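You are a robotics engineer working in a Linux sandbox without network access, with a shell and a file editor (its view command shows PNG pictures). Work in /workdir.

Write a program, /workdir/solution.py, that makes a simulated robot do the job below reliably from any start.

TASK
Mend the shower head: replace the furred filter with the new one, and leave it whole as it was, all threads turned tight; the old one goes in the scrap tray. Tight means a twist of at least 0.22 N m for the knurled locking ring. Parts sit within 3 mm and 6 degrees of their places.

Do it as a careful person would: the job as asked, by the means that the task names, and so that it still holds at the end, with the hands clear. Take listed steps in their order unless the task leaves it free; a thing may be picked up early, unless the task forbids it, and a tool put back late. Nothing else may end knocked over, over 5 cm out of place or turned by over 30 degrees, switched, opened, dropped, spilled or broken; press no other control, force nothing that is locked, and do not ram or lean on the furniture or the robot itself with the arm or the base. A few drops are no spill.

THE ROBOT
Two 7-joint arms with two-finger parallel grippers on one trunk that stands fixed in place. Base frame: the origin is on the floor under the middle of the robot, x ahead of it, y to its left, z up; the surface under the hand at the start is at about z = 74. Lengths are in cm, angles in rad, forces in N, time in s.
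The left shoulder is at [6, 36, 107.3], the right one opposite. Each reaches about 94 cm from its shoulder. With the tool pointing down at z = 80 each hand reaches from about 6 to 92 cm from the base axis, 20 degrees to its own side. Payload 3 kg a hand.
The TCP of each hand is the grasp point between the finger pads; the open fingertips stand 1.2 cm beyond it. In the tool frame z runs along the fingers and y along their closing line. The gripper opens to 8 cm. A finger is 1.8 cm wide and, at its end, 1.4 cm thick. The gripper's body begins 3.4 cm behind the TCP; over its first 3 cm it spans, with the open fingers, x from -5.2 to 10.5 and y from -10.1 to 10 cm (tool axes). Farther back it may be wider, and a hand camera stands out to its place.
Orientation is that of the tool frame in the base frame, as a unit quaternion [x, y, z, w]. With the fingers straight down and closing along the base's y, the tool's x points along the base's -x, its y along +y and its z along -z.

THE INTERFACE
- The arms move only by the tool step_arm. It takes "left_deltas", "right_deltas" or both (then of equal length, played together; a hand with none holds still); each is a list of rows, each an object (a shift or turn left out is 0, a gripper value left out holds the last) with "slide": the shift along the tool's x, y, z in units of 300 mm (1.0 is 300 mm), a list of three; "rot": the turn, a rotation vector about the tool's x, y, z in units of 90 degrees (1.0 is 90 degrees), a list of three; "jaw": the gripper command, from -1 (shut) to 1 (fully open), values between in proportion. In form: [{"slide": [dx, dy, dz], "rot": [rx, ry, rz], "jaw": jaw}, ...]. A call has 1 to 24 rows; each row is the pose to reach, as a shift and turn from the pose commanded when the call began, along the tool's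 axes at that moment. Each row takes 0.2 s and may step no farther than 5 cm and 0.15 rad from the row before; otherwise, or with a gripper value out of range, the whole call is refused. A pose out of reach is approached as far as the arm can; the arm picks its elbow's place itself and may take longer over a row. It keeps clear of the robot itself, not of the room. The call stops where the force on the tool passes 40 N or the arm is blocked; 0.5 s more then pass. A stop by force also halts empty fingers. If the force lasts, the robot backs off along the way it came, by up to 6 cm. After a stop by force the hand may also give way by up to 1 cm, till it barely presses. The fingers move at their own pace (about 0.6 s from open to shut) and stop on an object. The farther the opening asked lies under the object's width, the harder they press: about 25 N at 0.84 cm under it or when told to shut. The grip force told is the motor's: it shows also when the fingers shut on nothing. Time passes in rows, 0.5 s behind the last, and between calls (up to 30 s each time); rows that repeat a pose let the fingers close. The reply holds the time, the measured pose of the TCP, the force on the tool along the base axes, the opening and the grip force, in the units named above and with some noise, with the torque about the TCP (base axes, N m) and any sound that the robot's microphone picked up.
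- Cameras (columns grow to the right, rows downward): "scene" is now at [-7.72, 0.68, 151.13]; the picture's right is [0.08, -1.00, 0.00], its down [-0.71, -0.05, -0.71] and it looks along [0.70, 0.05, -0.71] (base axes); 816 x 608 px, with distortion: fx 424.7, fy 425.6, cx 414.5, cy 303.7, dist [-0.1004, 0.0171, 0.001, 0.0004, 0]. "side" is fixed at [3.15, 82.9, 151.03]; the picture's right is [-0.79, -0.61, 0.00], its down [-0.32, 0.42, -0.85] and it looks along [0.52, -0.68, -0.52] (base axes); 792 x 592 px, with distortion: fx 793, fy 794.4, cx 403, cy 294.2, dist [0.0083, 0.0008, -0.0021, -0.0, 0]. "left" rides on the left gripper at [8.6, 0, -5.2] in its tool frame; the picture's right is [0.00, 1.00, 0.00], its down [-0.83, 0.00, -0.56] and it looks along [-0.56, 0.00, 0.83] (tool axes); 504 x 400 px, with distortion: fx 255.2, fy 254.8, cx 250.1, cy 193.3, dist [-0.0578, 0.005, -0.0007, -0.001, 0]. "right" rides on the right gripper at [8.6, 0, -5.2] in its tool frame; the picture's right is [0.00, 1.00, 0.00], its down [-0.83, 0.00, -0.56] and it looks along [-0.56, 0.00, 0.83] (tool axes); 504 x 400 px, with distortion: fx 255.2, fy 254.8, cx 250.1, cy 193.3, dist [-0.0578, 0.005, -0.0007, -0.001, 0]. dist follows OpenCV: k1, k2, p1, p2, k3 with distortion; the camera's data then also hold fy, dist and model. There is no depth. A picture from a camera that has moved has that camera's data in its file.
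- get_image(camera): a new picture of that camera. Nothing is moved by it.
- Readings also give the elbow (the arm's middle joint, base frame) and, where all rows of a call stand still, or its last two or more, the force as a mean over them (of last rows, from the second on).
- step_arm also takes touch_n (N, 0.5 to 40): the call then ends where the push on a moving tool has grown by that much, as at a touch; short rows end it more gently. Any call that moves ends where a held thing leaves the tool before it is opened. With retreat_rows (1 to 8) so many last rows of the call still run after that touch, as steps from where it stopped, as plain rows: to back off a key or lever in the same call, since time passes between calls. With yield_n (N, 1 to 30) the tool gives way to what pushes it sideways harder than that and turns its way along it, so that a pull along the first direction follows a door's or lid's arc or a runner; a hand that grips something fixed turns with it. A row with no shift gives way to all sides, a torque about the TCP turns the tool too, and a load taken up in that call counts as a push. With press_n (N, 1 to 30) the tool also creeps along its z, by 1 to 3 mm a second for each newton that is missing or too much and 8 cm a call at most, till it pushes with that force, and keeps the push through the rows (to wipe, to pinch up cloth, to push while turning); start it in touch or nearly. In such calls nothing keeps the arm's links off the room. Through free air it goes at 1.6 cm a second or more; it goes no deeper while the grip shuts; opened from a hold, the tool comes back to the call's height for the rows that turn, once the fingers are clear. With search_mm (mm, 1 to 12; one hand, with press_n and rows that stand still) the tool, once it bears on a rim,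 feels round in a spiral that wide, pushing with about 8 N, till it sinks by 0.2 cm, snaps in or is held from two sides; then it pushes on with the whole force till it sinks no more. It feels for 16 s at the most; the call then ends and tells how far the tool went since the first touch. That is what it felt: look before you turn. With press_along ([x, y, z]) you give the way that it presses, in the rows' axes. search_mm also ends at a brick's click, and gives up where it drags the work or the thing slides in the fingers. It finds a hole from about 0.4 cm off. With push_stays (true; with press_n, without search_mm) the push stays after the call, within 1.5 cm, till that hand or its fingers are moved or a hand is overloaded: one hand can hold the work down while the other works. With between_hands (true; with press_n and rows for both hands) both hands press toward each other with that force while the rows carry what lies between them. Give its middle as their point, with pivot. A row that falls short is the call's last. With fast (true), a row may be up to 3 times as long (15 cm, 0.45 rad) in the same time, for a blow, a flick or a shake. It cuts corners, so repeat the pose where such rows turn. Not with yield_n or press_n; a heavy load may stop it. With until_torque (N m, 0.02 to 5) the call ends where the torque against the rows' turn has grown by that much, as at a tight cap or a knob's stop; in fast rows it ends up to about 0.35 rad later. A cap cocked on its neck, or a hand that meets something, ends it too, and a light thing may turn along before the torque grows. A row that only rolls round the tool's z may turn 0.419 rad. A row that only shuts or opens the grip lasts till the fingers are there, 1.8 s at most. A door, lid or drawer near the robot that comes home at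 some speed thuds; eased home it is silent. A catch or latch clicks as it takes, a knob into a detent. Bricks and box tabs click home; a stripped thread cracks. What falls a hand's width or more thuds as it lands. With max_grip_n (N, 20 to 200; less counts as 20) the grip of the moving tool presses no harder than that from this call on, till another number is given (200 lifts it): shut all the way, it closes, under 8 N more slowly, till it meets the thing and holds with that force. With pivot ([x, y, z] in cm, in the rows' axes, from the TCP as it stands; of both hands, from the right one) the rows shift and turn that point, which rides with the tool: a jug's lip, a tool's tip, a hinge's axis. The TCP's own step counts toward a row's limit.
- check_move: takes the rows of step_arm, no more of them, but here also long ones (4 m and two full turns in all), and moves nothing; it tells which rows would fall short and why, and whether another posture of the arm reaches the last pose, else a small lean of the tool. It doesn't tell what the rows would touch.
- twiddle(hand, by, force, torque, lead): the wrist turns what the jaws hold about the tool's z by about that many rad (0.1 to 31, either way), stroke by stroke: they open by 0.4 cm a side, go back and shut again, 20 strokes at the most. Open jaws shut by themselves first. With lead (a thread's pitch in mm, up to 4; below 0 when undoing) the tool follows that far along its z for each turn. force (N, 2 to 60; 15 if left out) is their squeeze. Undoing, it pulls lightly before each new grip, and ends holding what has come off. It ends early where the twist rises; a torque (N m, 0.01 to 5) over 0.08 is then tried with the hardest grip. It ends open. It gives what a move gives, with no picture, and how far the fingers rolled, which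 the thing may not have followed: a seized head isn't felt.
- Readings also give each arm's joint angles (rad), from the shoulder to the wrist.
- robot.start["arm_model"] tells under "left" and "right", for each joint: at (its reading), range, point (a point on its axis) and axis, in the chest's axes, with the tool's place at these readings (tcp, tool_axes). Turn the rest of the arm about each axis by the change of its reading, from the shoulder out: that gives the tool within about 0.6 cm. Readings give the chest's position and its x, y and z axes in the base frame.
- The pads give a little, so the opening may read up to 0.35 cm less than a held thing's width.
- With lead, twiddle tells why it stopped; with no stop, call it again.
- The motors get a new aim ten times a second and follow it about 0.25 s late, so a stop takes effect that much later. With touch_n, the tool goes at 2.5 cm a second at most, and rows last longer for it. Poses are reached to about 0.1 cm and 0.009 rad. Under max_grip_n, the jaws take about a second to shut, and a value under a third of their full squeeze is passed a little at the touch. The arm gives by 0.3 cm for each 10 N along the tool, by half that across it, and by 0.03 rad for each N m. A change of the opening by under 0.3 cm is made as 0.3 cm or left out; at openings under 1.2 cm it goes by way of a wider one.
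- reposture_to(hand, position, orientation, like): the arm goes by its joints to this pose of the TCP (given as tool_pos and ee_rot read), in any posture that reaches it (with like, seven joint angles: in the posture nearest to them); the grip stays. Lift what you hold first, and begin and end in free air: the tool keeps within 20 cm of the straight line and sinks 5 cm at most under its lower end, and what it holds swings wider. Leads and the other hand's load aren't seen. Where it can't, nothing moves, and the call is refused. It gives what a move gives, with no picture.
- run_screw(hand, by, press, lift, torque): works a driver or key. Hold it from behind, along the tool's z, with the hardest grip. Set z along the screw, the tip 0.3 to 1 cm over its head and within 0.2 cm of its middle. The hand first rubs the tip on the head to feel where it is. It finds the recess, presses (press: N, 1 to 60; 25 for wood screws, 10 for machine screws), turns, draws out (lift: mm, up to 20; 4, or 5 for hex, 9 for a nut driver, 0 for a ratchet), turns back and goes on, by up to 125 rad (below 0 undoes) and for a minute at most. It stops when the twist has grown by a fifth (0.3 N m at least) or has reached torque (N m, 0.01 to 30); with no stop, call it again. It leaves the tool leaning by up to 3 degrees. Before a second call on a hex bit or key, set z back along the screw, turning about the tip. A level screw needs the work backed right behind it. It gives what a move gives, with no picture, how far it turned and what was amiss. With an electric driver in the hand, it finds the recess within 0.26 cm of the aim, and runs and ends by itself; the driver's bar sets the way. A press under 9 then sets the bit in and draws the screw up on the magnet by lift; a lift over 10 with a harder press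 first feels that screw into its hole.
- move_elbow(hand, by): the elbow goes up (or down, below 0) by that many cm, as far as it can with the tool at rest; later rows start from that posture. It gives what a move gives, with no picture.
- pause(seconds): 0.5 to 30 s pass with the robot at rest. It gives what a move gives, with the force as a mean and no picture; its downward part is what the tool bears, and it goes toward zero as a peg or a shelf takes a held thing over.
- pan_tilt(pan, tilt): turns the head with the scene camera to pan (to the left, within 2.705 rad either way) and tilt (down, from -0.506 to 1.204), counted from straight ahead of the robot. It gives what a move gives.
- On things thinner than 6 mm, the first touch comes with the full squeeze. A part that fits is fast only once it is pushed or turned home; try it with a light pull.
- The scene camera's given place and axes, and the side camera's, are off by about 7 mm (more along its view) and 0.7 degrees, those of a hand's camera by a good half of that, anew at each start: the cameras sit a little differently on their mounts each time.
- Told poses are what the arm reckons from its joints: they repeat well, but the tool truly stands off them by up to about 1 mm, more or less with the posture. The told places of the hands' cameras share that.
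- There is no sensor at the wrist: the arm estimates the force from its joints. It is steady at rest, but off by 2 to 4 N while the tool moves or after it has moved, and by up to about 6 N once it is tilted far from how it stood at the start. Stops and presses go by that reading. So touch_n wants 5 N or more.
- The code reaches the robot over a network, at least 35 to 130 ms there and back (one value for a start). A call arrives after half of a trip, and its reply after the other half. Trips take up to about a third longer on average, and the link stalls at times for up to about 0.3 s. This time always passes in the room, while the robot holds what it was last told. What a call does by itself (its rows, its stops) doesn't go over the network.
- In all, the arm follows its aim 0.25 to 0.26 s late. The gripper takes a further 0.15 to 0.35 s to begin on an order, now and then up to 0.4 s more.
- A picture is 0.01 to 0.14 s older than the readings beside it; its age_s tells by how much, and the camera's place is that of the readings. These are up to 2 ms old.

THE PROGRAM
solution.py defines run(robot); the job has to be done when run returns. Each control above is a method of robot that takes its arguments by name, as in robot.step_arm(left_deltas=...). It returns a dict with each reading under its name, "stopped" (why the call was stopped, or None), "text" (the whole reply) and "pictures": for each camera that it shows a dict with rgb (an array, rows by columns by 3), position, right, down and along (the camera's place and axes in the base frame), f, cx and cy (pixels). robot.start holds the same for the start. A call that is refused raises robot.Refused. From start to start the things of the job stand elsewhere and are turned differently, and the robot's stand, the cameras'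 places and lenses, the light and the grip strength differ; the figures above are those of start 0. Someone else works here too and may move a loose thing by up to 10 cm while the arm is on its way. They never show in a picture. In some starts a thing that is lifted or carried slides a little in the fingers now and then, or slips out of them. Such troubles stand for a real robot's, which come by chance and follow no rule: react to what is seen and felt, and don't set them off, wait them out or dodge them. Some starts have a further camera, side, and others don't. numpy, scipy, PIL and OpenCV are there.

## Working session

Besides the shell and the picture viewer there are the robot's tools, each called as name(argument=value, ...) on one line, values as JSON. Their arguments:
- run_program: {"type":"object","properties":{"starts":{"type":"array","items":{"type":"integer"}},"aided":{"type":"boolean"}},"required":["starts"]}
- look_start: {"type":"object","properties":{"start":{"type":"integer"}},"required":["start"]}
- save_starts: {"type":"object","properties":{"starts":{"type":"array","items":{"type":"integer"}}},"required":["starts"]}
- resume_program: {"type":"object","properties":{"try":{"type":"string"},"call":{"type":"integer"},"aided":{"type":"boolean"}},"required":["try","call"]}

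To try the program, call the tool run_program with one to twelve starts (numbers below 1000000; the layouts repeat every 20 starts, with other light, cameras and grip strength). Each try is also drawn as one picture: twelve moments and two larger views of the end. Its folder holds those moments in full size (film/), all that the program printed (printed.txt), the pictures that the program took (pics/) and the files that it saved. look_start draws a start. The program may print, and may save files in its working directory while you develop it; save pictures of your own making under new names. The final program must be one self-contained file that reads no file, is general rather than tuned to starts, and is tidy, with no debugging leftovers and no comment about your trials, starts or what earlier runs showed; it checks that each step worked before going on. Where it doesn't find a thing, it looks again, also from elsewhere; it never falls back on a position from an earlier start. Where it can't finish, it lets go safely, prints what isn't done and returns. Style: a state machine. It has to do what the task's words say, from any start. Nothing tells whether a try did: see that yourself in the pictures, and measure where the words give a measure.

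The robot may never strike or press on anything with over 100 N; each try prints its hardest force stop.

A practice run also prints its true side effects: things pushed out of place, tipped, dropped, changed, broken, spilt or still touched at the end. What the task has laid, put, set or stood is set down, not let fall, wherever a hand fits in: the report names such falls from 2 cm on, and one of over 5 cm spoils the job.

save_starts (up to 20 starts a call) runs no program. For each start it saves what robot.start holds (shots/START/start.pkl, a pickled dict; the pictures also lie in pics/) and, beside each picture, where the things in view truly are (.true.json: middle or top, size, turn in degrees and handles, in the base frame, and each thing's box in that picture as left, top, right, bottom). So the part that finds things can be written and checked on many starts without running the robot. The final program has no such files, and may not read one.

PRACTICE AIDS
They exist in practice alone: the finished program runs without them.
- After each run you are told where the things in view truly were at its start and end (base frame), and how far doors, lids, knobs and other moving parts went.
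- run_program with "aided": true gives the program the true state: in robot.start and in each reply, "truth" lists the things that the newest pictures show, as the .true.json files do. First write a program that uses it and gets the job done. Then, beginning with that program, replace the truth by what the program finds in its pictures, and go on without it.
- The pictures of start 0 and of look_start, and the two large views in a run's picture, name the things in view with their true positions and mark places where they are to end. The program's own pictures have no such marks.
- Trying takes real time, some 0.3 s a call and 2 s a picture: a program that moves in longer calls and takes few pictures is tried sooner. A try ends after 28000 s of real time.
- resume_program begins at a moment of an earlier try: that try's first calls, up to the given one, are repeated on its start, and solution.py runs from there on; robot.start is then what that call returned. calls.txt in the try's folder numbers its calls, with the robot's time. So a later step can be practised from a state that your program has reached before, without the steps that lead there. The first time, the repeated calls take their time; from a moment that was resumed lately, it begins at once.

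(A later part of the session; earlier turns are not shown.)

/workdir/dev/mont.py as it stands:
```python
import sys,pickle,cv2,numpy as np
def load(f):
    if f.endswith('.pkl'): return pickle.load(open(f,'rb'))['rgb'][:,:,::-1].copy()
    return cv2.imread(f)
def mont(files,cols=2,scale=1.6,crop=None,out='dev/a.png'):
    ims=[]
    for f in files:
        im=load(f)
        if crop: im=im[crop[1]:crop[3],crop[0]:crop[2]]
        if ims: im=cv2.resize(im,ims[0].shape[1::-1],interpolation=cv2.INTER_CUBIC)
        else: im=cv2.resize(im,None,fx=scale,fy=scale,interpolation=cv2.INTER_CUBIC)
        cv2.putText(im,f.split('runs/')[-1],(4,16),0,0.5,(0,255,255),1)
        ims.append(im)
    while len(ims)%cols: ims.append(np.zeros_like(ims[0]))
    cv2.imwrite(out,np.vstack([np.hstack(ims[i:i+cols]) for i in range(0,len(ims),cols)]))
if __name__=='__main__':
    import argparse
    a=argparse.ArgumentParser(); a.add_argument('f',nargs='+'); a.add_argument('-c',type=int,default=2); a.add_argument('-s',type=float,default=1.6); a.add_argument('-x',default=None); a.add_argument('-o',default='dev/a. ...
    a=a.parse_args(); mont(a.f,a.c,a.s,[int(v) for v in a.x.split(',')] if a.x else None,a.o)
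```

```bash
cd /workdir; grep -A40 "ringin_near" runs/010_start3/log.txt | sed 's/| scr.*//; s/| spa.*//; s/| new[^|]*//; s/| fur[^|]*//' | cut -c1-220; grep -A12 "new_pre" runs/010_start3/log.txt | sed 's/holder.*| new/new/' | cut -c1-170
```

```text
068_ringin_near left t 208.5 pos [63.71 -4.08 86.42] yaw -0.004 F [-0.8 -1.3  0. ] M [ 0.34 -0.15  0.07] w 5.71 g 25.1
       holder [63.7, -4.2, 75.8] y-97 t0 | body [63.7, -4.2, 79.2] y-97 t0 | face [63.7, -4.2, 83.7] y-92 t0 | ring [63.8, -4.1, 85.8] y-55 t0 
   >> 212.0 stopped in row 13 (left hand): the force on the tool changed by as much as was asked; the commanded pose now lies on the row's line, as far along as the tool got
069_ringin_touch left t 212.0 pos [63.71 -4.1  83.45] yaw -0.004 F [-1.4  0.2 -0.7] M [-0.03 -0.12 -0.1 ] w 5.71 g 25.0
       holder [63.7, -4.2, 75.8] y-97 t0 | body [63.7, -4.2, 79.2] y-97 t0 | face [63.8, -4.2, 83.7] y-90 t0 | ring [63.7, -4.2, 82.8] y-54 t3 
SLID
   >> 229.5 the left tool went since the first touch: [-0.13, -0.06, -0.19]
070_ringin_search left t 229.5 pos [63.6  -4.22 82.96] yaw -0.044 F [5.3 1.9 8.1] M [ 0.1   0.05 -0.18] w 5.59 g 21.0
       holder [63.7, -4.2, 75.8] y-97 t0 | body [63.7, -4.2, 79.2] y-94 t1 | face [63.6, -4.2, 83.7] y-87 t1 | ring [63.6, -4.2, 82.5] y-50 t1 
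SLID
071_tight0 left t 234.4 pos [63.67 -4.07 82.9 ] yaw -1.712 F [4.8 1.  3.4] M [ 0.16 -0.59 -0.04] w 5.58 g 20.4
       holder [63.7, -4.2, 75.8] y-97 t0 | body [63.7, -4.2, 79.2] y-97 t1 | face [63.7, -4.2, 83.7] y-90 t1 | ring [63.6, -4.2, 82.5] y-144 t1 
turned 1.6684078519847356
072_tight1 left t 244.3 pos [63.74 -3.99 82.75] yaw -1.705 F [3.4 4.8 5.2] M [-0.01 -0.34  0.01] w 5.58 g 31.7
       holder [63.7, -4.2, 75.8] y-97 t0 | body [63.7, -4.3, 79.2] y-97 t1 | face [63.6, -4.3, 83.7] y-91 t1 | ring [63.7, -4.4, 82.4] y69 t1 
SLID
turned 4.220429726790152
073_tight2 left t 254.3 pos [63.68 -4.02 82.59] yaw -1.702 F [4.6 9.9 3.6] M [ 0.22 -0.05  0.07] w 5.68 g 31.9
       holder [63.7, -4.2, 75.8] y-97 t0 | body [63.6, -4.4, 79.3] y-97 t4 | face [63.5, -4.6, 83.8] y-91 t4 | ring [63.6, -4.6, 82.4] y-78 t4 
SLID
turned 6.772256589111745
074_tight3 left t 264.3 pos [63.8  -4.07 82.74] yaw -1.698 F [ 3.6 10.7  3.2] M [ 0.17 -0.05 -0.1 ] w 5.63 g 30.4
       holder [63.8, -4.4, 75.8] y-98 t0 | body [63.7, -4.6, 79.3] y-98 t4 | face [63.7, -4.8, 83.8] y-91 t4 | ring [63.7, -4.8, 82.3] y134 t4 
SLID
turned 9.315315210605764
075_tight4 left t 274.9 pos [63.76 -4.14 82.63] yaw -1.697 F [6.2 8.9 2.4] M [ 0.07 -0.41 -0.06] w 5.68 g 30.6
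       holder [63.8, -4.6, 75.8] y-99 t0 | body [63.7, -4.8, 79.3] y-99 t4 | face [63.6, -5.0, 83.8] y-90 t4 | ring [63.7, -5.0, 82.2] y-12 t4 
turned 11.85519708586426
076_tight5 left t 285.4 pos [63.82 -4.21 82.57] yaw -1.698 F [9.6 7.2 3.4] M [0.41 0.05 0.05] w 5.64 g 30.3
       holder [63.8, -4.6, 75.8] y-99 t0 | body [63.7, -4.8, 79.3] y-99 t4 | face [63.6, -5.1, 83.8] y-92 t4 | ring [63.7, -5.0, 82.1] y-151 t4 
turned 14.389328358100942
077_tight6 left t 296.1 pos [63.75 -4.29 82.43] yaw -1.698 F [10.6  7.8  1.5] M [ 0.08 -0.46 -0.02] w 5.56 g 31.1
       holder [63.7, -4.7, 75.8] y-99 t0 | body [63.7, -4.8, 79.3] y-99 t4 | face [63.5, -5.0, 83.8] y-92 t4 | ring [63.6, -5.0, 82.0] y67 t4 
turned 16.92791524508392
   >> 306.9 stopped in row 20 (left hand): the torque grew by the amount asked; the commanded pose is now the measured one
078_tight7 left t 306.9 pos [63.23 -4.63 82.27] yaw -1.599 F [0.4 0.9 0.7] M [ 0.13  0.1  -0.02] w 5.61 g 30.9
       holder [63.2, -5.2, 75.8] y-106 t0 | body [63.2, -5.3, 79.2] y-109 t1 | face [63.2, -5.3, 83.7] y-101 t1 | ring [63.2, -5.3, 81.9] y-73 t1 
SLID
turned 19.367534614446683
079_done left t 309.6 pos [63.67 -4.22 89.98] yaw -1.602 F [-0.5 -0.4  0. ] M [ 0.2   0.   -0.11] w 8.01 g 0.1
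       holder [63.2, -5.2, 75.8] y-106 t0 | body [63.2, -5.2, 79.2] y-108 t0 | face [63.1, -5.2, 83.7] y-100 t0 | ring [63.2, -5.2, 81.9] y-72 t0 
044_new_pre left t 155.2 pos [62.63 16.67 76.68] yaw 0.0 F [-0.1  0.7  0.1] M [0.   0.08 0.09] w 8.01 g 0.1
       new [62.6, 16.6, 75.8] y-74 t0 | face [48.8, -7.2, 75.7] y-92 t0 | ring [49.7, 5.8, 74.8] y-55 t0 | fur [68.0, -33.5, 75.8] y-96 t0 | spa [62.6, 16.6, 74.6] y-74 t
045_new_grip left t 158.1 pos [62.65 16.67 76.67] yaw 0.0 F [0.2 0.9 0.4] M [0.01 0.11 0.09] w 2.91 g 18.0
       new [62.6, 16.6, 75.8] y-74 t0 | face [48.8, -7.2, 75.7] y-92 t0 | ring [49.7, 5.8, 74.8] y-55 t0 | fur [68.0, -33.5, 75.8] y-96 t0 | spa [62.6, 16.6, 74.6] y-74 t
046_newin_up left t 161.2 pos [62.62 16.6  88.92] yaw -0.0 F [-0.6  0.3 -0.2] M [ 0.26 -0.09 -0.23] w 2.91 g 18.1
       new [62.6, 16.5, 88.1] y-77 t0 | face [48.8, -7.2, 75.7] y-92 t0 | ring [49.7, 5.8, 74.8] y-55 t0 | fur [68.0, -33.5, 75.8] y-96 t0 | spa [62.6, 16.6, 74.6] y-74 t
047_newin_over left t 163.1 pos [63.72 -4.19 88.95] yaw 0.002 F [ 0.6 -0.1  0.6] M [ 0.12  0.24 -0.05] w 2.89 g 18.1
       new [63.6, -4.3, 87.3] y-79 t0 | face [48.8, -7.2, 75.7] y-92 t0 | ring [49.7, 5.8, 74.8] y-55 t0 | fur [68.0, -33.5, 75.8] y-96 t0 | spa [62.6, 16.6, 74.6] y-74 t
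SLID
048_newin_near left t 164.0 pos [63.8  -4.12 86.26] yaw 0.002 F [0.1 0.  1.1] M [ 0.13  0.06 -0.16] w 2.87 g 17.9
       new [63.7, -4.1, 84.6] y-79 t0 | face [48.8, -7.2, 75.7] y-92 t0 | ring [49.7, 5.8, 74.8] y-55 t0 | fur [68.0, -33.5, 75.8] y-96 t0 | spa [62.6, 16.6, 74.6] y-74 t
   >> 166.0 stopped in row 6 (left hand): the force on the tool changed by as much as was asked; the commanded pose now lies on the row's line, as far along as the tool g
049_newin_touch left t 166.0 pos [63.84 -4.12 85.03] yaw 0.0 F [ 0.2 -0.3  0. ] M [0.18 0.   0.  ] w 2.87 g 18.2
```

```bash
cd /workdir; cat > dev/ds.py <<'E'
import pickle,glob,cv2,numpy as np,os
def load(f):
    d=pickle.load(open(f,'rb'))
    if d['rgb'].ndim!=3: d['rgb']=cv2.imdecode(d['rgb'],1)
    d['file']=f
    return d
def tru(d,name):
    for t in d.get('truth') or []:
        if t['name']==name and 'centre' in t: return t
FACE,RING,OLD,NEW,BODY,HOLDER='spray face','knurled locking ring','furred filter','new filter','shower head body','shower head holder'
E
sed -i "s|if f.endswith('.pkl'): return .*|if f.endswith('.pkl'):\n        import ds; return ds.load(f)['rgb'][:,:,::-1].copy()|" dev/mont.py
cat > dev/t.py <<'E'
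from ds import *
import sys
for run in sys.argv[1:]:
  for f in sorted(glob.glob(f'runs/{run}/*.pkl')):
    if not any(k in f for k in('stroke','tight','ring_pre','pull','ringin_t')): continue
    d=load(f); r=tru(d,RING); b=tru(d,BODY); h=tru(d,HOLDER)
    print(f[5:].ljust(32),(d['R'].T@(np.array(r['centre'])-d['pos'])).round(2),d['width'],'ring',r['centre'],r['yaw'],r['tilt'],'body',b['yaw'],b['tilt'],b['centre'][2],'holder',h['centre'][:2],h['yaw'])
E
python3 dev/t.py 010_start2 010_start3
```

```text
010_start2/007_ring_pre.pkl      [-0.05 -0.04  0.5 ] 7.99 ring [71.2, 4.0, 81.9] -73.0 0 body -73.0 0 79.2 holder [71.2, 4.0] -73.0
010_start2/008_stroke0.pkl       [-0.03 -0.    0.53] 5.7 ring [71.2, 4.0, 82.0] 73.0 1 body -70.0 1 79.2 holder [71.2, 4.0] -73.0
010_start2/009_stroke1.pkl       [-0.09 -0.05  0.54] 5.67 ring [71.3, 4.0, 82.1] -141.0 1 body -70.0 1 79.2 holder [71.2, 4.0] -73.0
010_start2/010_stroke2.pkl       [-0.02  0.01  0.51] 5.59 ring [71.2, 4.0, 82.2] 5.0 1 body -70.0 1 79.2 holder [71.2, 4.0] -73.0
010_start2/011_stroke3.pkl       [-0.04  0.02  0.57] 5.62 ring [71.2, 4.0, 82.2] 151.0 0 body -69.0 0 79.2 holder [71.2, 4.0] -73.0
010_start2/012_stroke4.pkl       [-0.02  0.01  0.57] 5.67 ring [71.2, 4.0, 82.3] -62.0 0 body -69.0 0 79.2 holder [71.2, 4.0] -73.0
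010_start2/013_stroke5.pkl       [-0.03  0.05  0.6 ] 5.72 ring [71.2, 4.0, 82.4] 84.0 0 body -69.0 0 79.2 holder [71.2, 4.0] -73.0
010_start2/014_stroke6.pkl       [-0.02  0.01  0.53] 5.75 ring [71.2, 4.0, 82.5] -130.0 1 body -70.0 1 79.2 holder [71.2, 4.0] -73.0
010_start2/015_stroke7.pkl       [ 0.07 -0.01  0.54] 5.75 ring [71.2, 4.0, 82.7] 15.0 0 body -71.0 0 79.2 holder [71.2, 4.0] -73.0
010_start2/016_pull.pkl          [ 0.04 -0.    0.59] 5.72 ring [71.2, 4.0, 83.4] 15.0 0 body -71.0 0 79.2 holder [71.2, 4.0] -73.0
010_start2/069_ringin_touch.pkl  [0.08 0.01 0.61] 5.75 ring [71.2, 4.0, 82.5] -33.0 0 body -73.0 0 79.2 holder [71.2, 4.0] -73.0
010_start2/070_tight0.pkl        [ 0.1  -0.03  0.57] 5.75 ring [71.2, 4.0, 82.5] -131.0 0 body -76.0 0 79.2 holder [71.2, 4.0] -73.0
010_start2/071_tight1.pkl        [ 0.13 -0.03  0.45] 5.72 ring [71.2, 4.0, 82.4] 83.0 1 body -75.0 1 79.2 holder [71.2, 4.0] -73.0
010_start2/072_tight2.pkl        [ 0.25 -0.04  0.33] 5.75 ring [71.2, 4.1, 82.3] -61.0 2 body -74.0 2 79.2 holder [71.2, 4.0] -73.0
010_start2/073_tight3.pkl        [0.36 0.02 0.3 ] 5.62 ring [71.3, 4.3, 82.3] 155.0 4 body -72.0 4 79.3 holder [71.2, 4.0] -73.0
010_start2/074_tight4.pkl        [ 0.45 -0.05  0.31] 5.56 ring [71.3, 4.3, 82.2] 7.0 4 body -72.0 4 79.3 holder [71.2, 4.0] -73.0
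010_start2/075_tight5.pkl        [ 0.44 -0.    0.23] 5.59 ring [71.2, 4.4, 82.1] -141.0 4 body -74.0 4 79.3 holder [71.0, 4.0] -74.0
010_start2/076_tight6.pkl        [ 0.53 -0.03  0.21] 5.64 ring [71.1, 4.4, 82.0] 71.0 4 body -74.0 4 79.3 holder [71.0, 4.1] -75.0
010_start2/077_tight7.pkl        [ 0.73 -0.07  0.21] 5.75 ring [71.0, 4.9, 82.0] -43.0 1 body -77.0 1 79.2 holder [71.0, 4.8] -80.0
010_start3/007_ring_pre.pkl      [-0.02  0.05  0.61] 8.01 ring [63.7, -4.2, 81.9] -97.0 0 body -97.0 0 79.2 holder [63.7, -4.2] -97.0
010_start3/008_stroke0.pkl       [ 0.11 -0.    0.58] 5.75 ring [63.7, -4.3, 82.0] 50.0 0 body -94.0 0 79.2 holder [63.7, -4.2] -97.0
010_start3/009_stroke1.pkl       [ 0.14 -0.04  0.54] 5.73 ring [63.7, -4.3, 82.1] -164.0 1 body -94.0 1 79.2 holder [63.7, -4.2] -97.0
010_start3/010_stroke2.pkl       [ 0.1  -0.04  0.45] 5.7 ring [63.7, -4.3, 82.2] -19.0 0 body -94.0 0 79.2 holder [63.7, -4.2] -97.0
010_start3/011_stroke3.pkl       [0.06 0.06 0.54] 5.58 ring [63.7, -4.2, 82.2] 125.0 0 body -94.0 0 79.2 holder [63.7, -4.2] -97.0
010_start3/012_stroke4.pkl       [0.04 0.03 0.56] 5.59 ring [63.7, -4.2, 82.3] -88.0 0 body -93.0 0 79.2 holder [63.7, -4.2] -97.0
010_start3/013_stroke5.pkl       [ 0.11 -0.    0.53] 5.66 ring [63.7, -4.3, 82.4] 59.0 1 body -94.0 1 79.2 holder [63.7, -4.2] -97.0
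010_start3/014_stroke6.pkl       [ 0.13 -0.06  0.54] 5.71 ring [63.7, -4.3, 82.5] -155.0 1 body -94.0 1 79.2 holder [63.7, -4.2] -97.0
010_start3/015_stroke7.pkl       [-0.02  0.07  0.48] 5.73 ring [63.7, -4.2, 82.7] -6.0 1 body -96.0 0 79.2 holder [63.7, -4.2] -97.0
010_start3/016_pull.pkl          [-0.01  0.    0.46] 5.71 ring [63.7, -4.2, 83.5] -6.0 1 body -96.0 0 79.2 holder [63.7, -4.2] -97.0
010_start3/069_ringin_touch.pkl  [ 0.01 -0.1   0.65] 5.71 ring [63.7, -4.2, 82.8] -54.0 3 body -97.0 0 79.2 holder [63.7, -4.2] -97.0
010_start3/071_tight0.pkl        [-0.14 -0.05  0.4 ] 5.58 ring [63.6, -4.2, 82.5] -144.0 1 body -97.0 1 79.2 holder [63.7, -4.2] -97.0
010_start3/072_tight1.pkl        [-0.41  0.01  0.35] 5.58 ring [63.7, -4.4, 82.4] 69.0 1 body -97.0 1 79.2 holder [63.7, -4.2] -97.0
010_start3/073_tight2.pkl        [-0.59 -0.    0.18] 5.68 ring [63.6, -4.6, 82.4] -78.0 4 body -97.0 4 79.3 holder [63.7, -4.2] -97.0
010_start3/074_tight3.pkl        [-0.74 -0.01  0.43] 5.63 ring [63.7, -4.8, 82.3] 134.0 4 body -98.0 4 79.3 holder [63.8, -4.4] -98.0
010_start3/075_tight4.pkl        [-0.86  0.04  0.42] 5.68 ring [63.7, -5.0, 82.2] -12.0 4 body -99.0 4 79.3 holder [63.8, -4.6] -99.0
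010_start3/076_tight5.pkl        [-0.8  -0.02  0.46] 5.64 ring [63.7, -5.0, 82.1] -151.0 4 body -99.0 4 79.3 holder [63.8, -4.6] -99.0
010_start3/077_tight6.pkl        [-0.72 -0.07  0.43] 5.56 ring [63.6, -5.0, 82.0] 67.0 4 body -99.0 4 79.3 holder [63.7, -4.7] -99.0
010_start3/078_tight7.pkl        [-0.67 -0.02  0.37] 5.61 ring [63.2, -5.3, 81.9] -73.0 1 body -109.0 1 79.2 holder [63.2, -5.2] -106.0
```

```bash
cd /workdir; cat > dev/zoom.py <<'E'
import sys,glob,cv2,numpy as np
from ds import *
def gam(im,g=0.55): return (255*(im/255.)**g).astype(np.uint8)
def sheet(files,crop,scale,cols,out='dev/a.png',g=0.55):
    ims=[]
    for f in files:
        im=f if isinstance(f,np.ndarray) else gam(load(f)['rgb'][:,:,::-1],g)
        if crop: im=im[crop[1]:crop[3],crop[0]:crop[2]]
        im=cv2.resize(im,None,fx=scale,fy=scale,interpolation=cv2.INTER_CUBIC)
        if isinstance(f,str): cv2.putText(im,f.split('runs/')[-1][:-4],(4,14),0,0.45,(0,255,255),1)
        ims.append(im)
    while len(ims)%cols: ims.append(np.zeros_like(ims[0]))
    cv2.imwrite(out,np.vstack([np.hstack(ims[i:i+cols]) for i in range(0,len(ims),cols)]))
if __name__=='__main__':
    crop=[int(v) for v in sys.argv[1].split(',')] if sys.argv[1]!='-' else None
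    fs=[f for p in sys.argv[4:] for f in sorted(glob.glob('runs/'+p+'.pkl'))]
    sheet(fs,crop,float(sys.argv[2]),int(sys.argv[3]))
E
python3 dev/zoom.py 150,110,350,390 2.4 4 '010*/*newin_over' '010*/*facein_over' '010*/*ringin_over' '010*/*_new4.5'
```

```text
(no output)
```

View /workdir/dev/a.png

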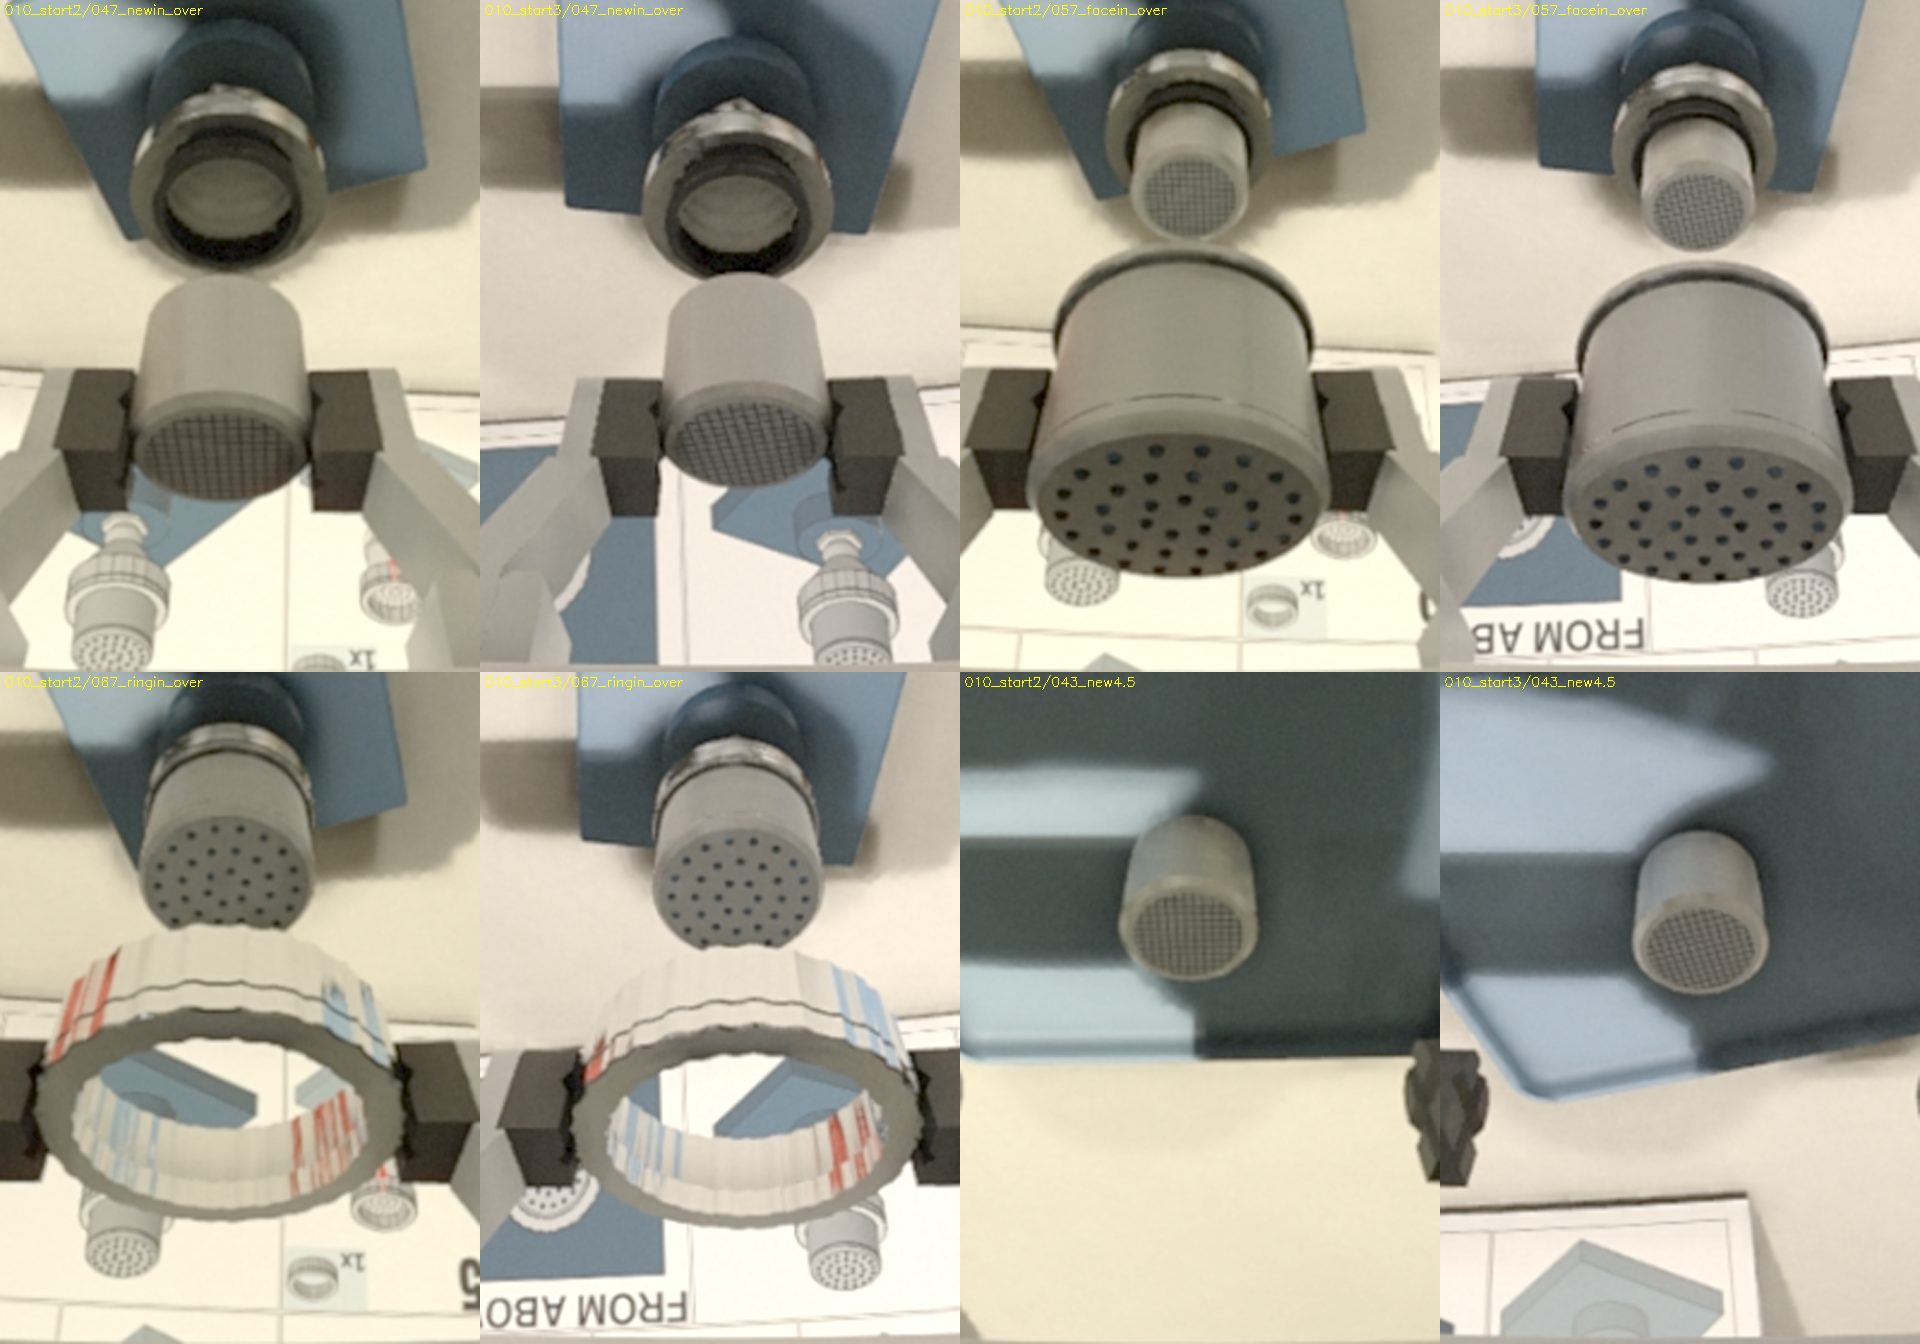

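```bash
cd /workdir; ls; ls runs; cat dev/lib1.py; echo ------; cat dev/x9.py
```

```text
dev
pics
runs
shots
solution.py
start0
002_start1
003_start1
004_start1
005_start1
006_start1
007_start1
008_start1
009_start0
009_start18
009_start8
010_start2
010_start3
import numpy as np, cv2, pickle, json
from scipy.spatial.transform import Rotation as Rot
LOG=open('log.txt','w')
def log(*a):
    print(*a,file=LOG); LOG.flush()
def down(yaw=0.0):
    return Rot.from_euler('z',yaw).as_matrix()@np.diag([-1.,1.,-1.])
COUNT=[0]
class Arm:
    def __init__(s,robot,side):
        s.r=robot; s.side=side; s.read(robot.start); s.cp=s.pos.copy(); s.cR=s.R.copy()
    def read(s,rep):
        k=s.side; s.last=rep
        if k+'_tool_pos' not in rep: return rep
        s.pos=np.array(rep[k+'_tool_pos'],float); s.R=Rot.from_quat(rep[k+'_ee_rot']).as_matrix()
        s.force=np.array(rep[k+'_ft_force']); s.mom=np.array(rep[k+'_moment']); s.width=rep[k+'_gripper_width']; s.grip=rep[k+'_finger_force']
        s.t=rep['t']
        keys=('t:','left_','right_','chest','head pan','left joints','right joints','taken')
        x=' | '.join(l for l in rep['text'].split('\n') if not l.startswith(keys))
        if x: log('   >>',s.t,x[:300])
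        return rep
    @property
    def yaw(s): return np.arctan2(-s.R[1,0],-s.R[0,0])
    def say(s,tag):
        log(tag,s.side,'t',s.t,'pos',s.pos,'yaw',round(s.yaw,3),'F',s.force,'M',s.mom,'w',s.width,'g',s.grip)
    def step(s,rows,**kw):
        return s.read(s.r.step_arm(**{s.side+'_deltas':rows},**kw))
    def sync(s): s.cp=s.pos.copy(); s.cR=s.R.copy()
    def go(s,pos=None,R=None,step=4.0,turn=0.13,hold=0,**kw):
        pos=s.cp.copy() if pos is None else np.array(pos,float); R=s.cR if R is None else R
        for _ in range(4):
            d=s.cR.T@(pos-s.cp); rv=Rot.from_matrix(s.cR.T@R).as_rotvec()
            if turn>0.15: rv[:2]=0
            n=max(1,int(np.ceil(max(np.linalg.norm(d)/step,np.linalg.norm(rv)/turn))))
            m=min(n,24-hold)
            rows=[dict(slide=list(d*(i+1)/n/30),rot=list(rv*(i+1)/n/(np.pi/2))) for i in range(m)]
            rows+= [dict(rows[-1]) for _ in range(hold)]
            rep=s.step(rows,**kw)
            s.cp=s.cp+s.cR@d*m/n; s.cR=s.cR@Rot.from_rotvec(rv*m/n).as_matrix()
            if rep['stopped'] or 'press_n' in kw or np.linalg.norm(s.pos-s.cp)>0.4: 
                s.sync()
            elif kw.get('touch_n') is None and turn<=0.15:
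                s.cp+=0.25*(s.pos-s.cp)
                s.cR=Rot.from_rotvec(0.25*Rot.from_matrix(s.R@s.cR.T).as_rotvec()).as_matrix()@s.cR
            if m==n or rep['stopped']: return rep
        return rep
    def jaw(s,w,**kw):
        return s.step([dict(jaw=float(np.clip(w/4-1,-1,1)))],**kw)
    def shot(s,tag,cam=None):
        rep=s.r.get_image(camera=cam or s.side)
        s.read(rep)
        p=rep['pictures'][cam or s.side]
        d=dict(p); d['pos']=s.pos.copy(); d['R']=s.R.copy(); d['truth']=rep.get('truth'); d['width']=s.width; d['cam']=cam or s.side
        d['rgb']=cv2.imencode('.png',p['rgb'])[1]
        COUNT[0]+=1
        pickle.dump(d,open(f'{COUNT[0]:03d}_{tag}.pkl','wb'))
        s.say(f'{COUNT[0]:03d}_{tag}'); brief(rep)
        return rep
def thing(rep,name):
    for t in rep.get('truth',[]):
        if t['name']==name and 'centre' in t: return t
def brief(rep):
    out=[]
    for t in rep.get('truth',[]):
        n=t['name']
        if 'towel' in n or 'tub' in n or 'leaflet' in n or 'centre' not in t: continue
        out.append(f"{n.split()[-1] if 'filter' not in n and 'tray' not in n else n[:3]} {t['centre']} y{t['yaw']:.0f} t{t['tilt']}")
    log('      ',' | '.join(out))
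------
class Quit(Exception): pass
FACE,RING,OLD,NEW,BODY='spray face','knurled locking ring','furred filter','new filter','shower head body'
def run(robot):
    try: job(robot)
    except Quit as e:
        print('QUIT',e); log('QUIT',e)
        for side in ('left','right'):
            A=ARMS[side]; A.shot('quit'); A.go(A.pos+[0,0,10]); A.shot('quit_up')
        A.shot('quit_scene','scene')
ARMS={}
def job(robot):
    L=Arm(robot,'left'); Q=Arm(robot,'right'); ARMS.update(left=L,right=Q)
    known={}
    def note(rep):
        for t in rep['truth']:
            if 'centre' in t:
                if t['name'] in known and t['name'] not in held and np.linalg.norm(np.array(t['centre'])-known[t['name']])>1.0 and 'towel' not in t['name']:
                    print('MOVED',t['name'],known[t['name']],t['centre'],t.get('yaw'),t.get('tilt'),'t',rep['t']); log('MOVED',t['name'])
                known[t['name']]=np.array(t['centre'])
        return rep
    held=set(); rel={}
    def shot(A,tag,cam=None):
        rep=note(A.shot(tag,cam))
        for n in held:
            t=thing(rep,n)
            if t and rel[n][0] is A:
                r=A.R.T@(np.array(t['centre'])-A.pos)
                if rel[n][1] is not None and (np.linalg.norm(r-rel[n][1])>0.2 or abs(t['tilt']-rel[n][2])>2): print('SLID',n,rel[n][1].round(2),r.round(2),t['tilt'],tag,'t',A.t); log('SLID')
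                rel[n]=[A,r,t['tilt']]
        return rep
    def check(A):
        if A.width<1: raise Quit(f'lost {held} t {A.t}')
    def look(A,name,ztop,tag,hs=(12,4.5),R=down(0)):
        for h in hs:
            for k in range(3):
                c=known[name].copy()
                A.go([c[0],c[1],max(A.cp[2],ztop+h)],R); A.go([c[0],c[1],ztop+h]); shot(A,f'{tag}{h}')
                if np.linalg.norm(known[name]-c)<0.5: break
        return known[name].copy()
    def pick(A,name,z,tag,g=25,R=down(0)):
        c=known[name]; A.go([c[0],c[1],z],R,step=2); shot(A,tag+'_pre'); A.jaw(0,max_grip_n=g); held.add(name); rel[name]=[A,None,0]; shot(A,tag+'_grip'); check(A)
    def release(A,name,tag,w=8):
        shot(A,tag+'_set'); A.jaw(w); held.discard(name); A.go(A.cp+[0,0,6],step=2); A.jaw(8); shot(A,tag+'_left')
    def carry(A,xy,z,tag,R=down(0)):
        A.go([A.cp[0],A.cp[1],z],step=1.2); shot(A,tag+'_up'); check(A); A.go([xy[0],xy[1],z],R); shot(A,tag+'_over'); check(A)
    def setdown(A,name,z,tag,w=8):
        A.go([A.cp[0],A.cp[1],z+1.5]); shot(A,tag+'_low'); check(A); A.go(A.cp-[0,0,2.5],step=0.3,touch_n=5); release(A,name,tag,w)
    note(robot.start)
    Q.go([42,-42,104],down(0)); L.go([42,42,104],down(0)); shot(L,'survey','scene')
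    c=look(L,FACE,85.4,'head')
    for yaw,z in ((0.9,90),(-1.7,90),(-1.7,96)):
        L.go([c[0],c[1],z],down(yaw)); shot(L,'cal')
    c=known[FACE].copy()
    lo,hi=-1.7,0.85
    L.go([c[0],c[1],90],down(lo)); z=82.45; L.go([c[0],c[1],z],step=2); shot(L,'ring_pre')
    for s in range(11):
        L.jaw(0,max_grip_n=30 if s else 60)
        if L.width<5: raise Quit('ring grip')
        z+=0.2*(hi-lo)/6.283
        L.go([c[0],c[1],z+(0.15 if s>=7 else 0)],down(hi),turn=0.15 if s in(0,7) else 0.3); shot(L,f'stroke{s}')
        if s>=7:
            L.go([c[0],c[1],z+0.9],step=0.4); rep=shot(L,'pull')
            if thing(rep,FACE)['centre'][2]<84.0: break
            L.go([c[0],c[1],z],step=0.4)
        L.jaw(7.2); L.go([c[0],c[1],z],down(lo),turn=0.4)
    held.add(RING); rel[RING]=[L,None,0]
    pr=c[:2]+[-14,10]; pf=c[:2]+[-15,-3]
    carry(L,pr,90.5,'ring'); setdown(L,RING,75.4,'ring')
    L.go(L.cp+[0,0,10])
    look(L,FACE,85.4,'face',hs=(4.5,)); pick(L,FACE,84.3,'face'); carry(L,pf,91,'face'); setdown(L,FACE,76.3,'face')
    L.go([L.cp[0],L.cp[1],92]); 
    L.go([c[0],c[1],92]); shot(L,'old_L')
    L.go([42,42,100])
    Rq=down(0)
    c=known[OLD]
    if np.hypot(c[0]-6,c[1]+36)>78: Rq=Rot.from_rotvec([0,-0.2,0]).as_matrix()@down(0)
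    look(Q,OLD,84.8,'old',R=Rq); pick(Q,OLD,84.3,'old',g=20,R=Rq)
    t=known['scrap tray']; carry(Q,t,90,'old'); t=known['scrap tray']; Q.go([t[0],t[1],90]); setdown(Q,OLD,76.7,'old',w=5)
    Q.go(Q.cp+[0,0,10]); shot(Q,'scrap'); Q.go([42,-42,104])
    shot(L,'mid','scene')
    def insert(name,zseat,tag,zlook):
        for k in range(3):
            b=known[BODY].copy(); carry(L,b,zlook,tag)
            if np.linalg.norm(known[BODY]-b)<0.5: break
        b=known[BODY].copy(); r=L.R@rel[name][1]
        L.go([b[0]-r[0],b[1]-r[1],zseat-r[2]+(3.3 if name!=NEW else 1.2)]); shot(L,tag+'_near'); check(L)
        L.go([b[0]-r[0],b[1]-r[1],zseat-r[2]-0.4],step=0.3,touch_n=5); shot(L,tag+'_touch')
        if known[name][2]>zseat+0.25:
            L.go(hold=3,press_n=8,search_mm=3); shot(L,tag+'_search'); print('search',tag,known[name])
    look(L,NEW,77.2,'new'); pick(L,NEW,76.7,'new',g=20); insert(NEW,83.4,'newin',89); release(L,NEW,'newin',5)
    L.go(L.cp+[0,0,2])
    look(L,FACE,77.4,'face2'); pick(L,FACE,76.3,'face2'); insert(FACE,83.7,'facein',92); release(L,FACE,'facein')
    L.go(L.cp+[0,0,2])
    look(L,RING,75.7,'ring2'); pick(L,RING,75.45,'ring2'); insert(RING,82.5,'ringin',92)
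    c=known[BODY].copy(); turned=0
    for s in range(11):
        y0=L.yaw
        rep=L.go(None,down(lo),press_n=4,until_torque=0.45); turned+=y0-L.yaw; shot(L,f'tight{s}'); log('turned',turned)
        if rep['stopped']: break
        L.jaw(7.2); z=max(known[RING][2]+0.55,82.45); L.go([c[0],c[1],z],down(hi),turn=0.4); L.jaw(0,max_grip_n=40)
    print('turned',round(turned,2))
    L.jaw(8); held.clear(); L.go([c[0],c[1],90],step=2); shot(L,'done'); L.go([c[0],c[1],97],down(0)); shot(L,'done2'); L.go([42,42,104],down(0)); shot(L,'end','scene')
```

```bash
cd /workdir; cat dev/ds.py; echo -----; cat dev/geo.py; echo -----; cat dev/zoom.py; echo ----; cat dev/mont.py; ls runs/010_start2 | head -120
```

```text
import pickle,glob,cv2,numpy as np,os
def load(f):
    d=pickle.load(open(f,'rb'))
    if d['rgb'].ndim!=3: d['rgb']=cv2.imdecode(d['rgb'],1)
    d['file']=f
    return d
def tru(d,name):
    for t in d.get('truth') or []:
        if t['name']==name and 'centre' in t: return t
FACE,RING,OLD,NEW,BODY,HOLDER='spray face','knurled locking ring','furred filter','new filter','shower head body','shower head holder'
-----
import numpy as np, cv2, pickle, json
def project(p,X):
    X=np.asarray(X,float)-p['position']
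    z=X@p['along']; x=X@p['right']/z; y=X@p['down']/z
    k1,k2,p1,p2,k3=p['dist']; r2=x*x+y*y; g=1+r2*(k1+r2*(k2+r2*k3))
    u=p['cx']+p['f']*(x*g+2*p1*x*y+p2*(r2+2*x*x)); v=p['cy']+p['fy']*(y*g+p1*(r2+2*y*y)+2*p2*x*y)
    return np.stack([u,v],-1)
def topdown(p,z,x0,x1,y0,y1,res):
    xs=np.arange(x1,x0,-res); ys=np.arange(y1,y0,-res)
    X,Y=np.meshgrid(xs,ys,indexing='ij')
    uv=project(p,np.stack([X,Y,np.full_like(X,z)],-1)).astype(np.float32)
    return cv2.remap(p['rgb'],uv[...,0],uv[...,1],cv2.INTER_LINEAR)
-----
import sys,glob,cv2,numpy as np
from ds import *
def gam(im,g=0.55): return (255*(im/255.)**g).astype(np.uint8)
def sheet(files,crop,scale,cols,out='dev/a.png',g=0.55):
    ims=[]
    for f in files:
        im=f if isinstance(f,np.ndarray) else gam(load(f)['rgb'][:,:,::-1],g)
        if crop: im=im[crop[1]:crop[3],crop[0]:crop[2]]
        im=cv2.resize(im,None,fx=scale,fy=scale,interpolation=cv2.INTER_CUBIC)
        if isinstance(f,str): cv2.putText(im,f.split('runs/')[-1][:-4],(4,14),0,0.45,(0,255,255),1)
        ims.append(im)
    while len(ims)%cols: ims.append(np.zeros_like(ims[0]))
    cv2.imwrite(out,np.vstack([np.hstack(ims[i:i+cols]) for i in range(0,len(ims),cols)]))
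if __name__=='__main__':
    crop=[int(v) for v in sys.argv[1].split(',')] if sys.argv[1]!='-' else None
    fs=[f for p in sys.argv[4:] for f in sorted(glob.glob('runs/'+p+'.pkl'))]
    sheet(fs,crop,float(sys.argv[2]),int(sys.argv[3]))
----
import sys,pickle,cv2,numpy as np
def load(f):
    if f.endswith('.pkl'):
        import ds; return ds.load(f)['rgb'][:,:,::-1].copy()
    return cv2.imread(f)
def mont(files,cols=2,scale=1.6,crop=None,out='dev/a.png'):
    ims=[]
    for f in files:
        im=load(f)
        if crop: im=im[crop[1]:crop[3],crop[0]:crop[2]]
        if ims: im=cv2.resize(im,ims[0].shape[1::-1],interpolation=cv2.INTER_CUBIC)
        else: im=cv2.resize(im,None,fx=scale,fy=scale,interpolation=cv2.INTER_CUBIC)
        cv2.putText(im,f.split('runs/')[-1],(4,16),0,0.5,(0,255,255),1)
        ims.append(im)
    while len(ims)%cols: ims.append(np.zeros_like(ims[0]))
    cv2.imwrite(out,np.vstack([np.hstack(ims[i:i+cols]) for i in range(0,len(ims),cols)]))
if __name__=='__main__':
    import argparse
    a=argparse.ArgumentParser(); a.add_argument('f',nargs='+'); a.add_argument('-c',type=int,default=2); a.add_argument('-s',type=float,default=1.6); a.add_argument('-x',default=None); a.add_argument('-o',default='dev/a.png')
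    a=a.parse_args(); mont(a.f,a.c,a.s,[int(v) for v in a.x.split(',')] if a.x else None,a.o)
001_survey.pkl
002_head12.pkl
003_head4.5.pkl
004_cal.pkl
005_cal.pkl
006_cal.pkl
007_ring_pre.pkl
008_stroke0.pkl
009_stroke1.pkl
010_stroke2.pkl
011_stroke3.pkl
012_stroke4.pkl
013_stroke5.pkl
014_stroke6.pkl
015_stroke7.pkl
016_pull.pkl
017_ring_up.pkl
018_ring_over.pkl
019_ring_low.pkl
020_ring_set.pkl
021_ring_left.pkl
022_face4.5.pkl
023_face_pre.pkl
024_face_grip.pkl
025_face_up.pkl
026_face_over.pkl
027_face_low.pkl
028_face_set.pkl
029_face_left.pkl
030_old_L.pkl
031_old12.pkl
032_old4.5.pkl
033_old_pre.pkl
034_old_grip.pkl
035_old_up.pkl
036_old_over.pkl
037_old_low.pkl
038_old_set.pkl
039_old_left.pkl
040_scrap.pkl
041_mid.pkl
042_new12.pkl
043_new4.5.pkl
044_new_pre.pkl
045_new_grip.pkl
046_newin_up.pkl
047_newin_over.pkl
048_newin_near.pkl
049_newin_touch.pkl
050_newin_set.pkl
051_newin_left.pkl
052_face212.pkl
053_face24.5.pkl
054_face2_pre.pkl
055_face2_grip.pkl
056_facein_up.pkl
057_facein_over.pkl
058_facein_near.pkl
059_facein_touch.pkl
060_facein_set.pkl
061_facein_left.pkl
062_ring212.pkl
063_ring24.5.pkl
064_ring2_pre.pkl
065_ring2_grip.pkl
066_ringin_up.pkl
067_ringin_over.pkl
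068_ringin_near.pkl
069_ringin_touch.pkl
070_tight0.pkl
071_tight1.pkl
072_tight2.pkl
073_tight3.pkl
074_tight4.pkl
075_tight5.pkl
076_tight6.pkl
077_tight7.pkl
078_done.pkl
079_done2.pkl
080_end.pkl
calls.txt
film
film.png
log.txt
pics
printed.txt
solution.py
```

```bash
cd /workdir; python3 dev/zoom.py - 0.8 4 '010_start2/00[2-9]*' '010_start2/01[0-7]*'; cp dev/a.png dev/b1.png;  python3 dev/zoom.py - 0.8 4 '010_start2/02[0-9]*' '010_start2/03[0-9]*'; cp dev/a.png dev/b2.png; python3 dev/zoom.py - 0.8 4 '010_start2/04[2-9]*' '010_start2/05[0-9]*' '010_start2/06[0-1]*'; cp dev/a.png dev/b3.png; python3 dev/zoom.py - 0.8 4 '010_start2/06[2-9]*' '010_start2/07[0-9]*'; cp dev/a.png dev/b4.png
```

```text
(no output)
```

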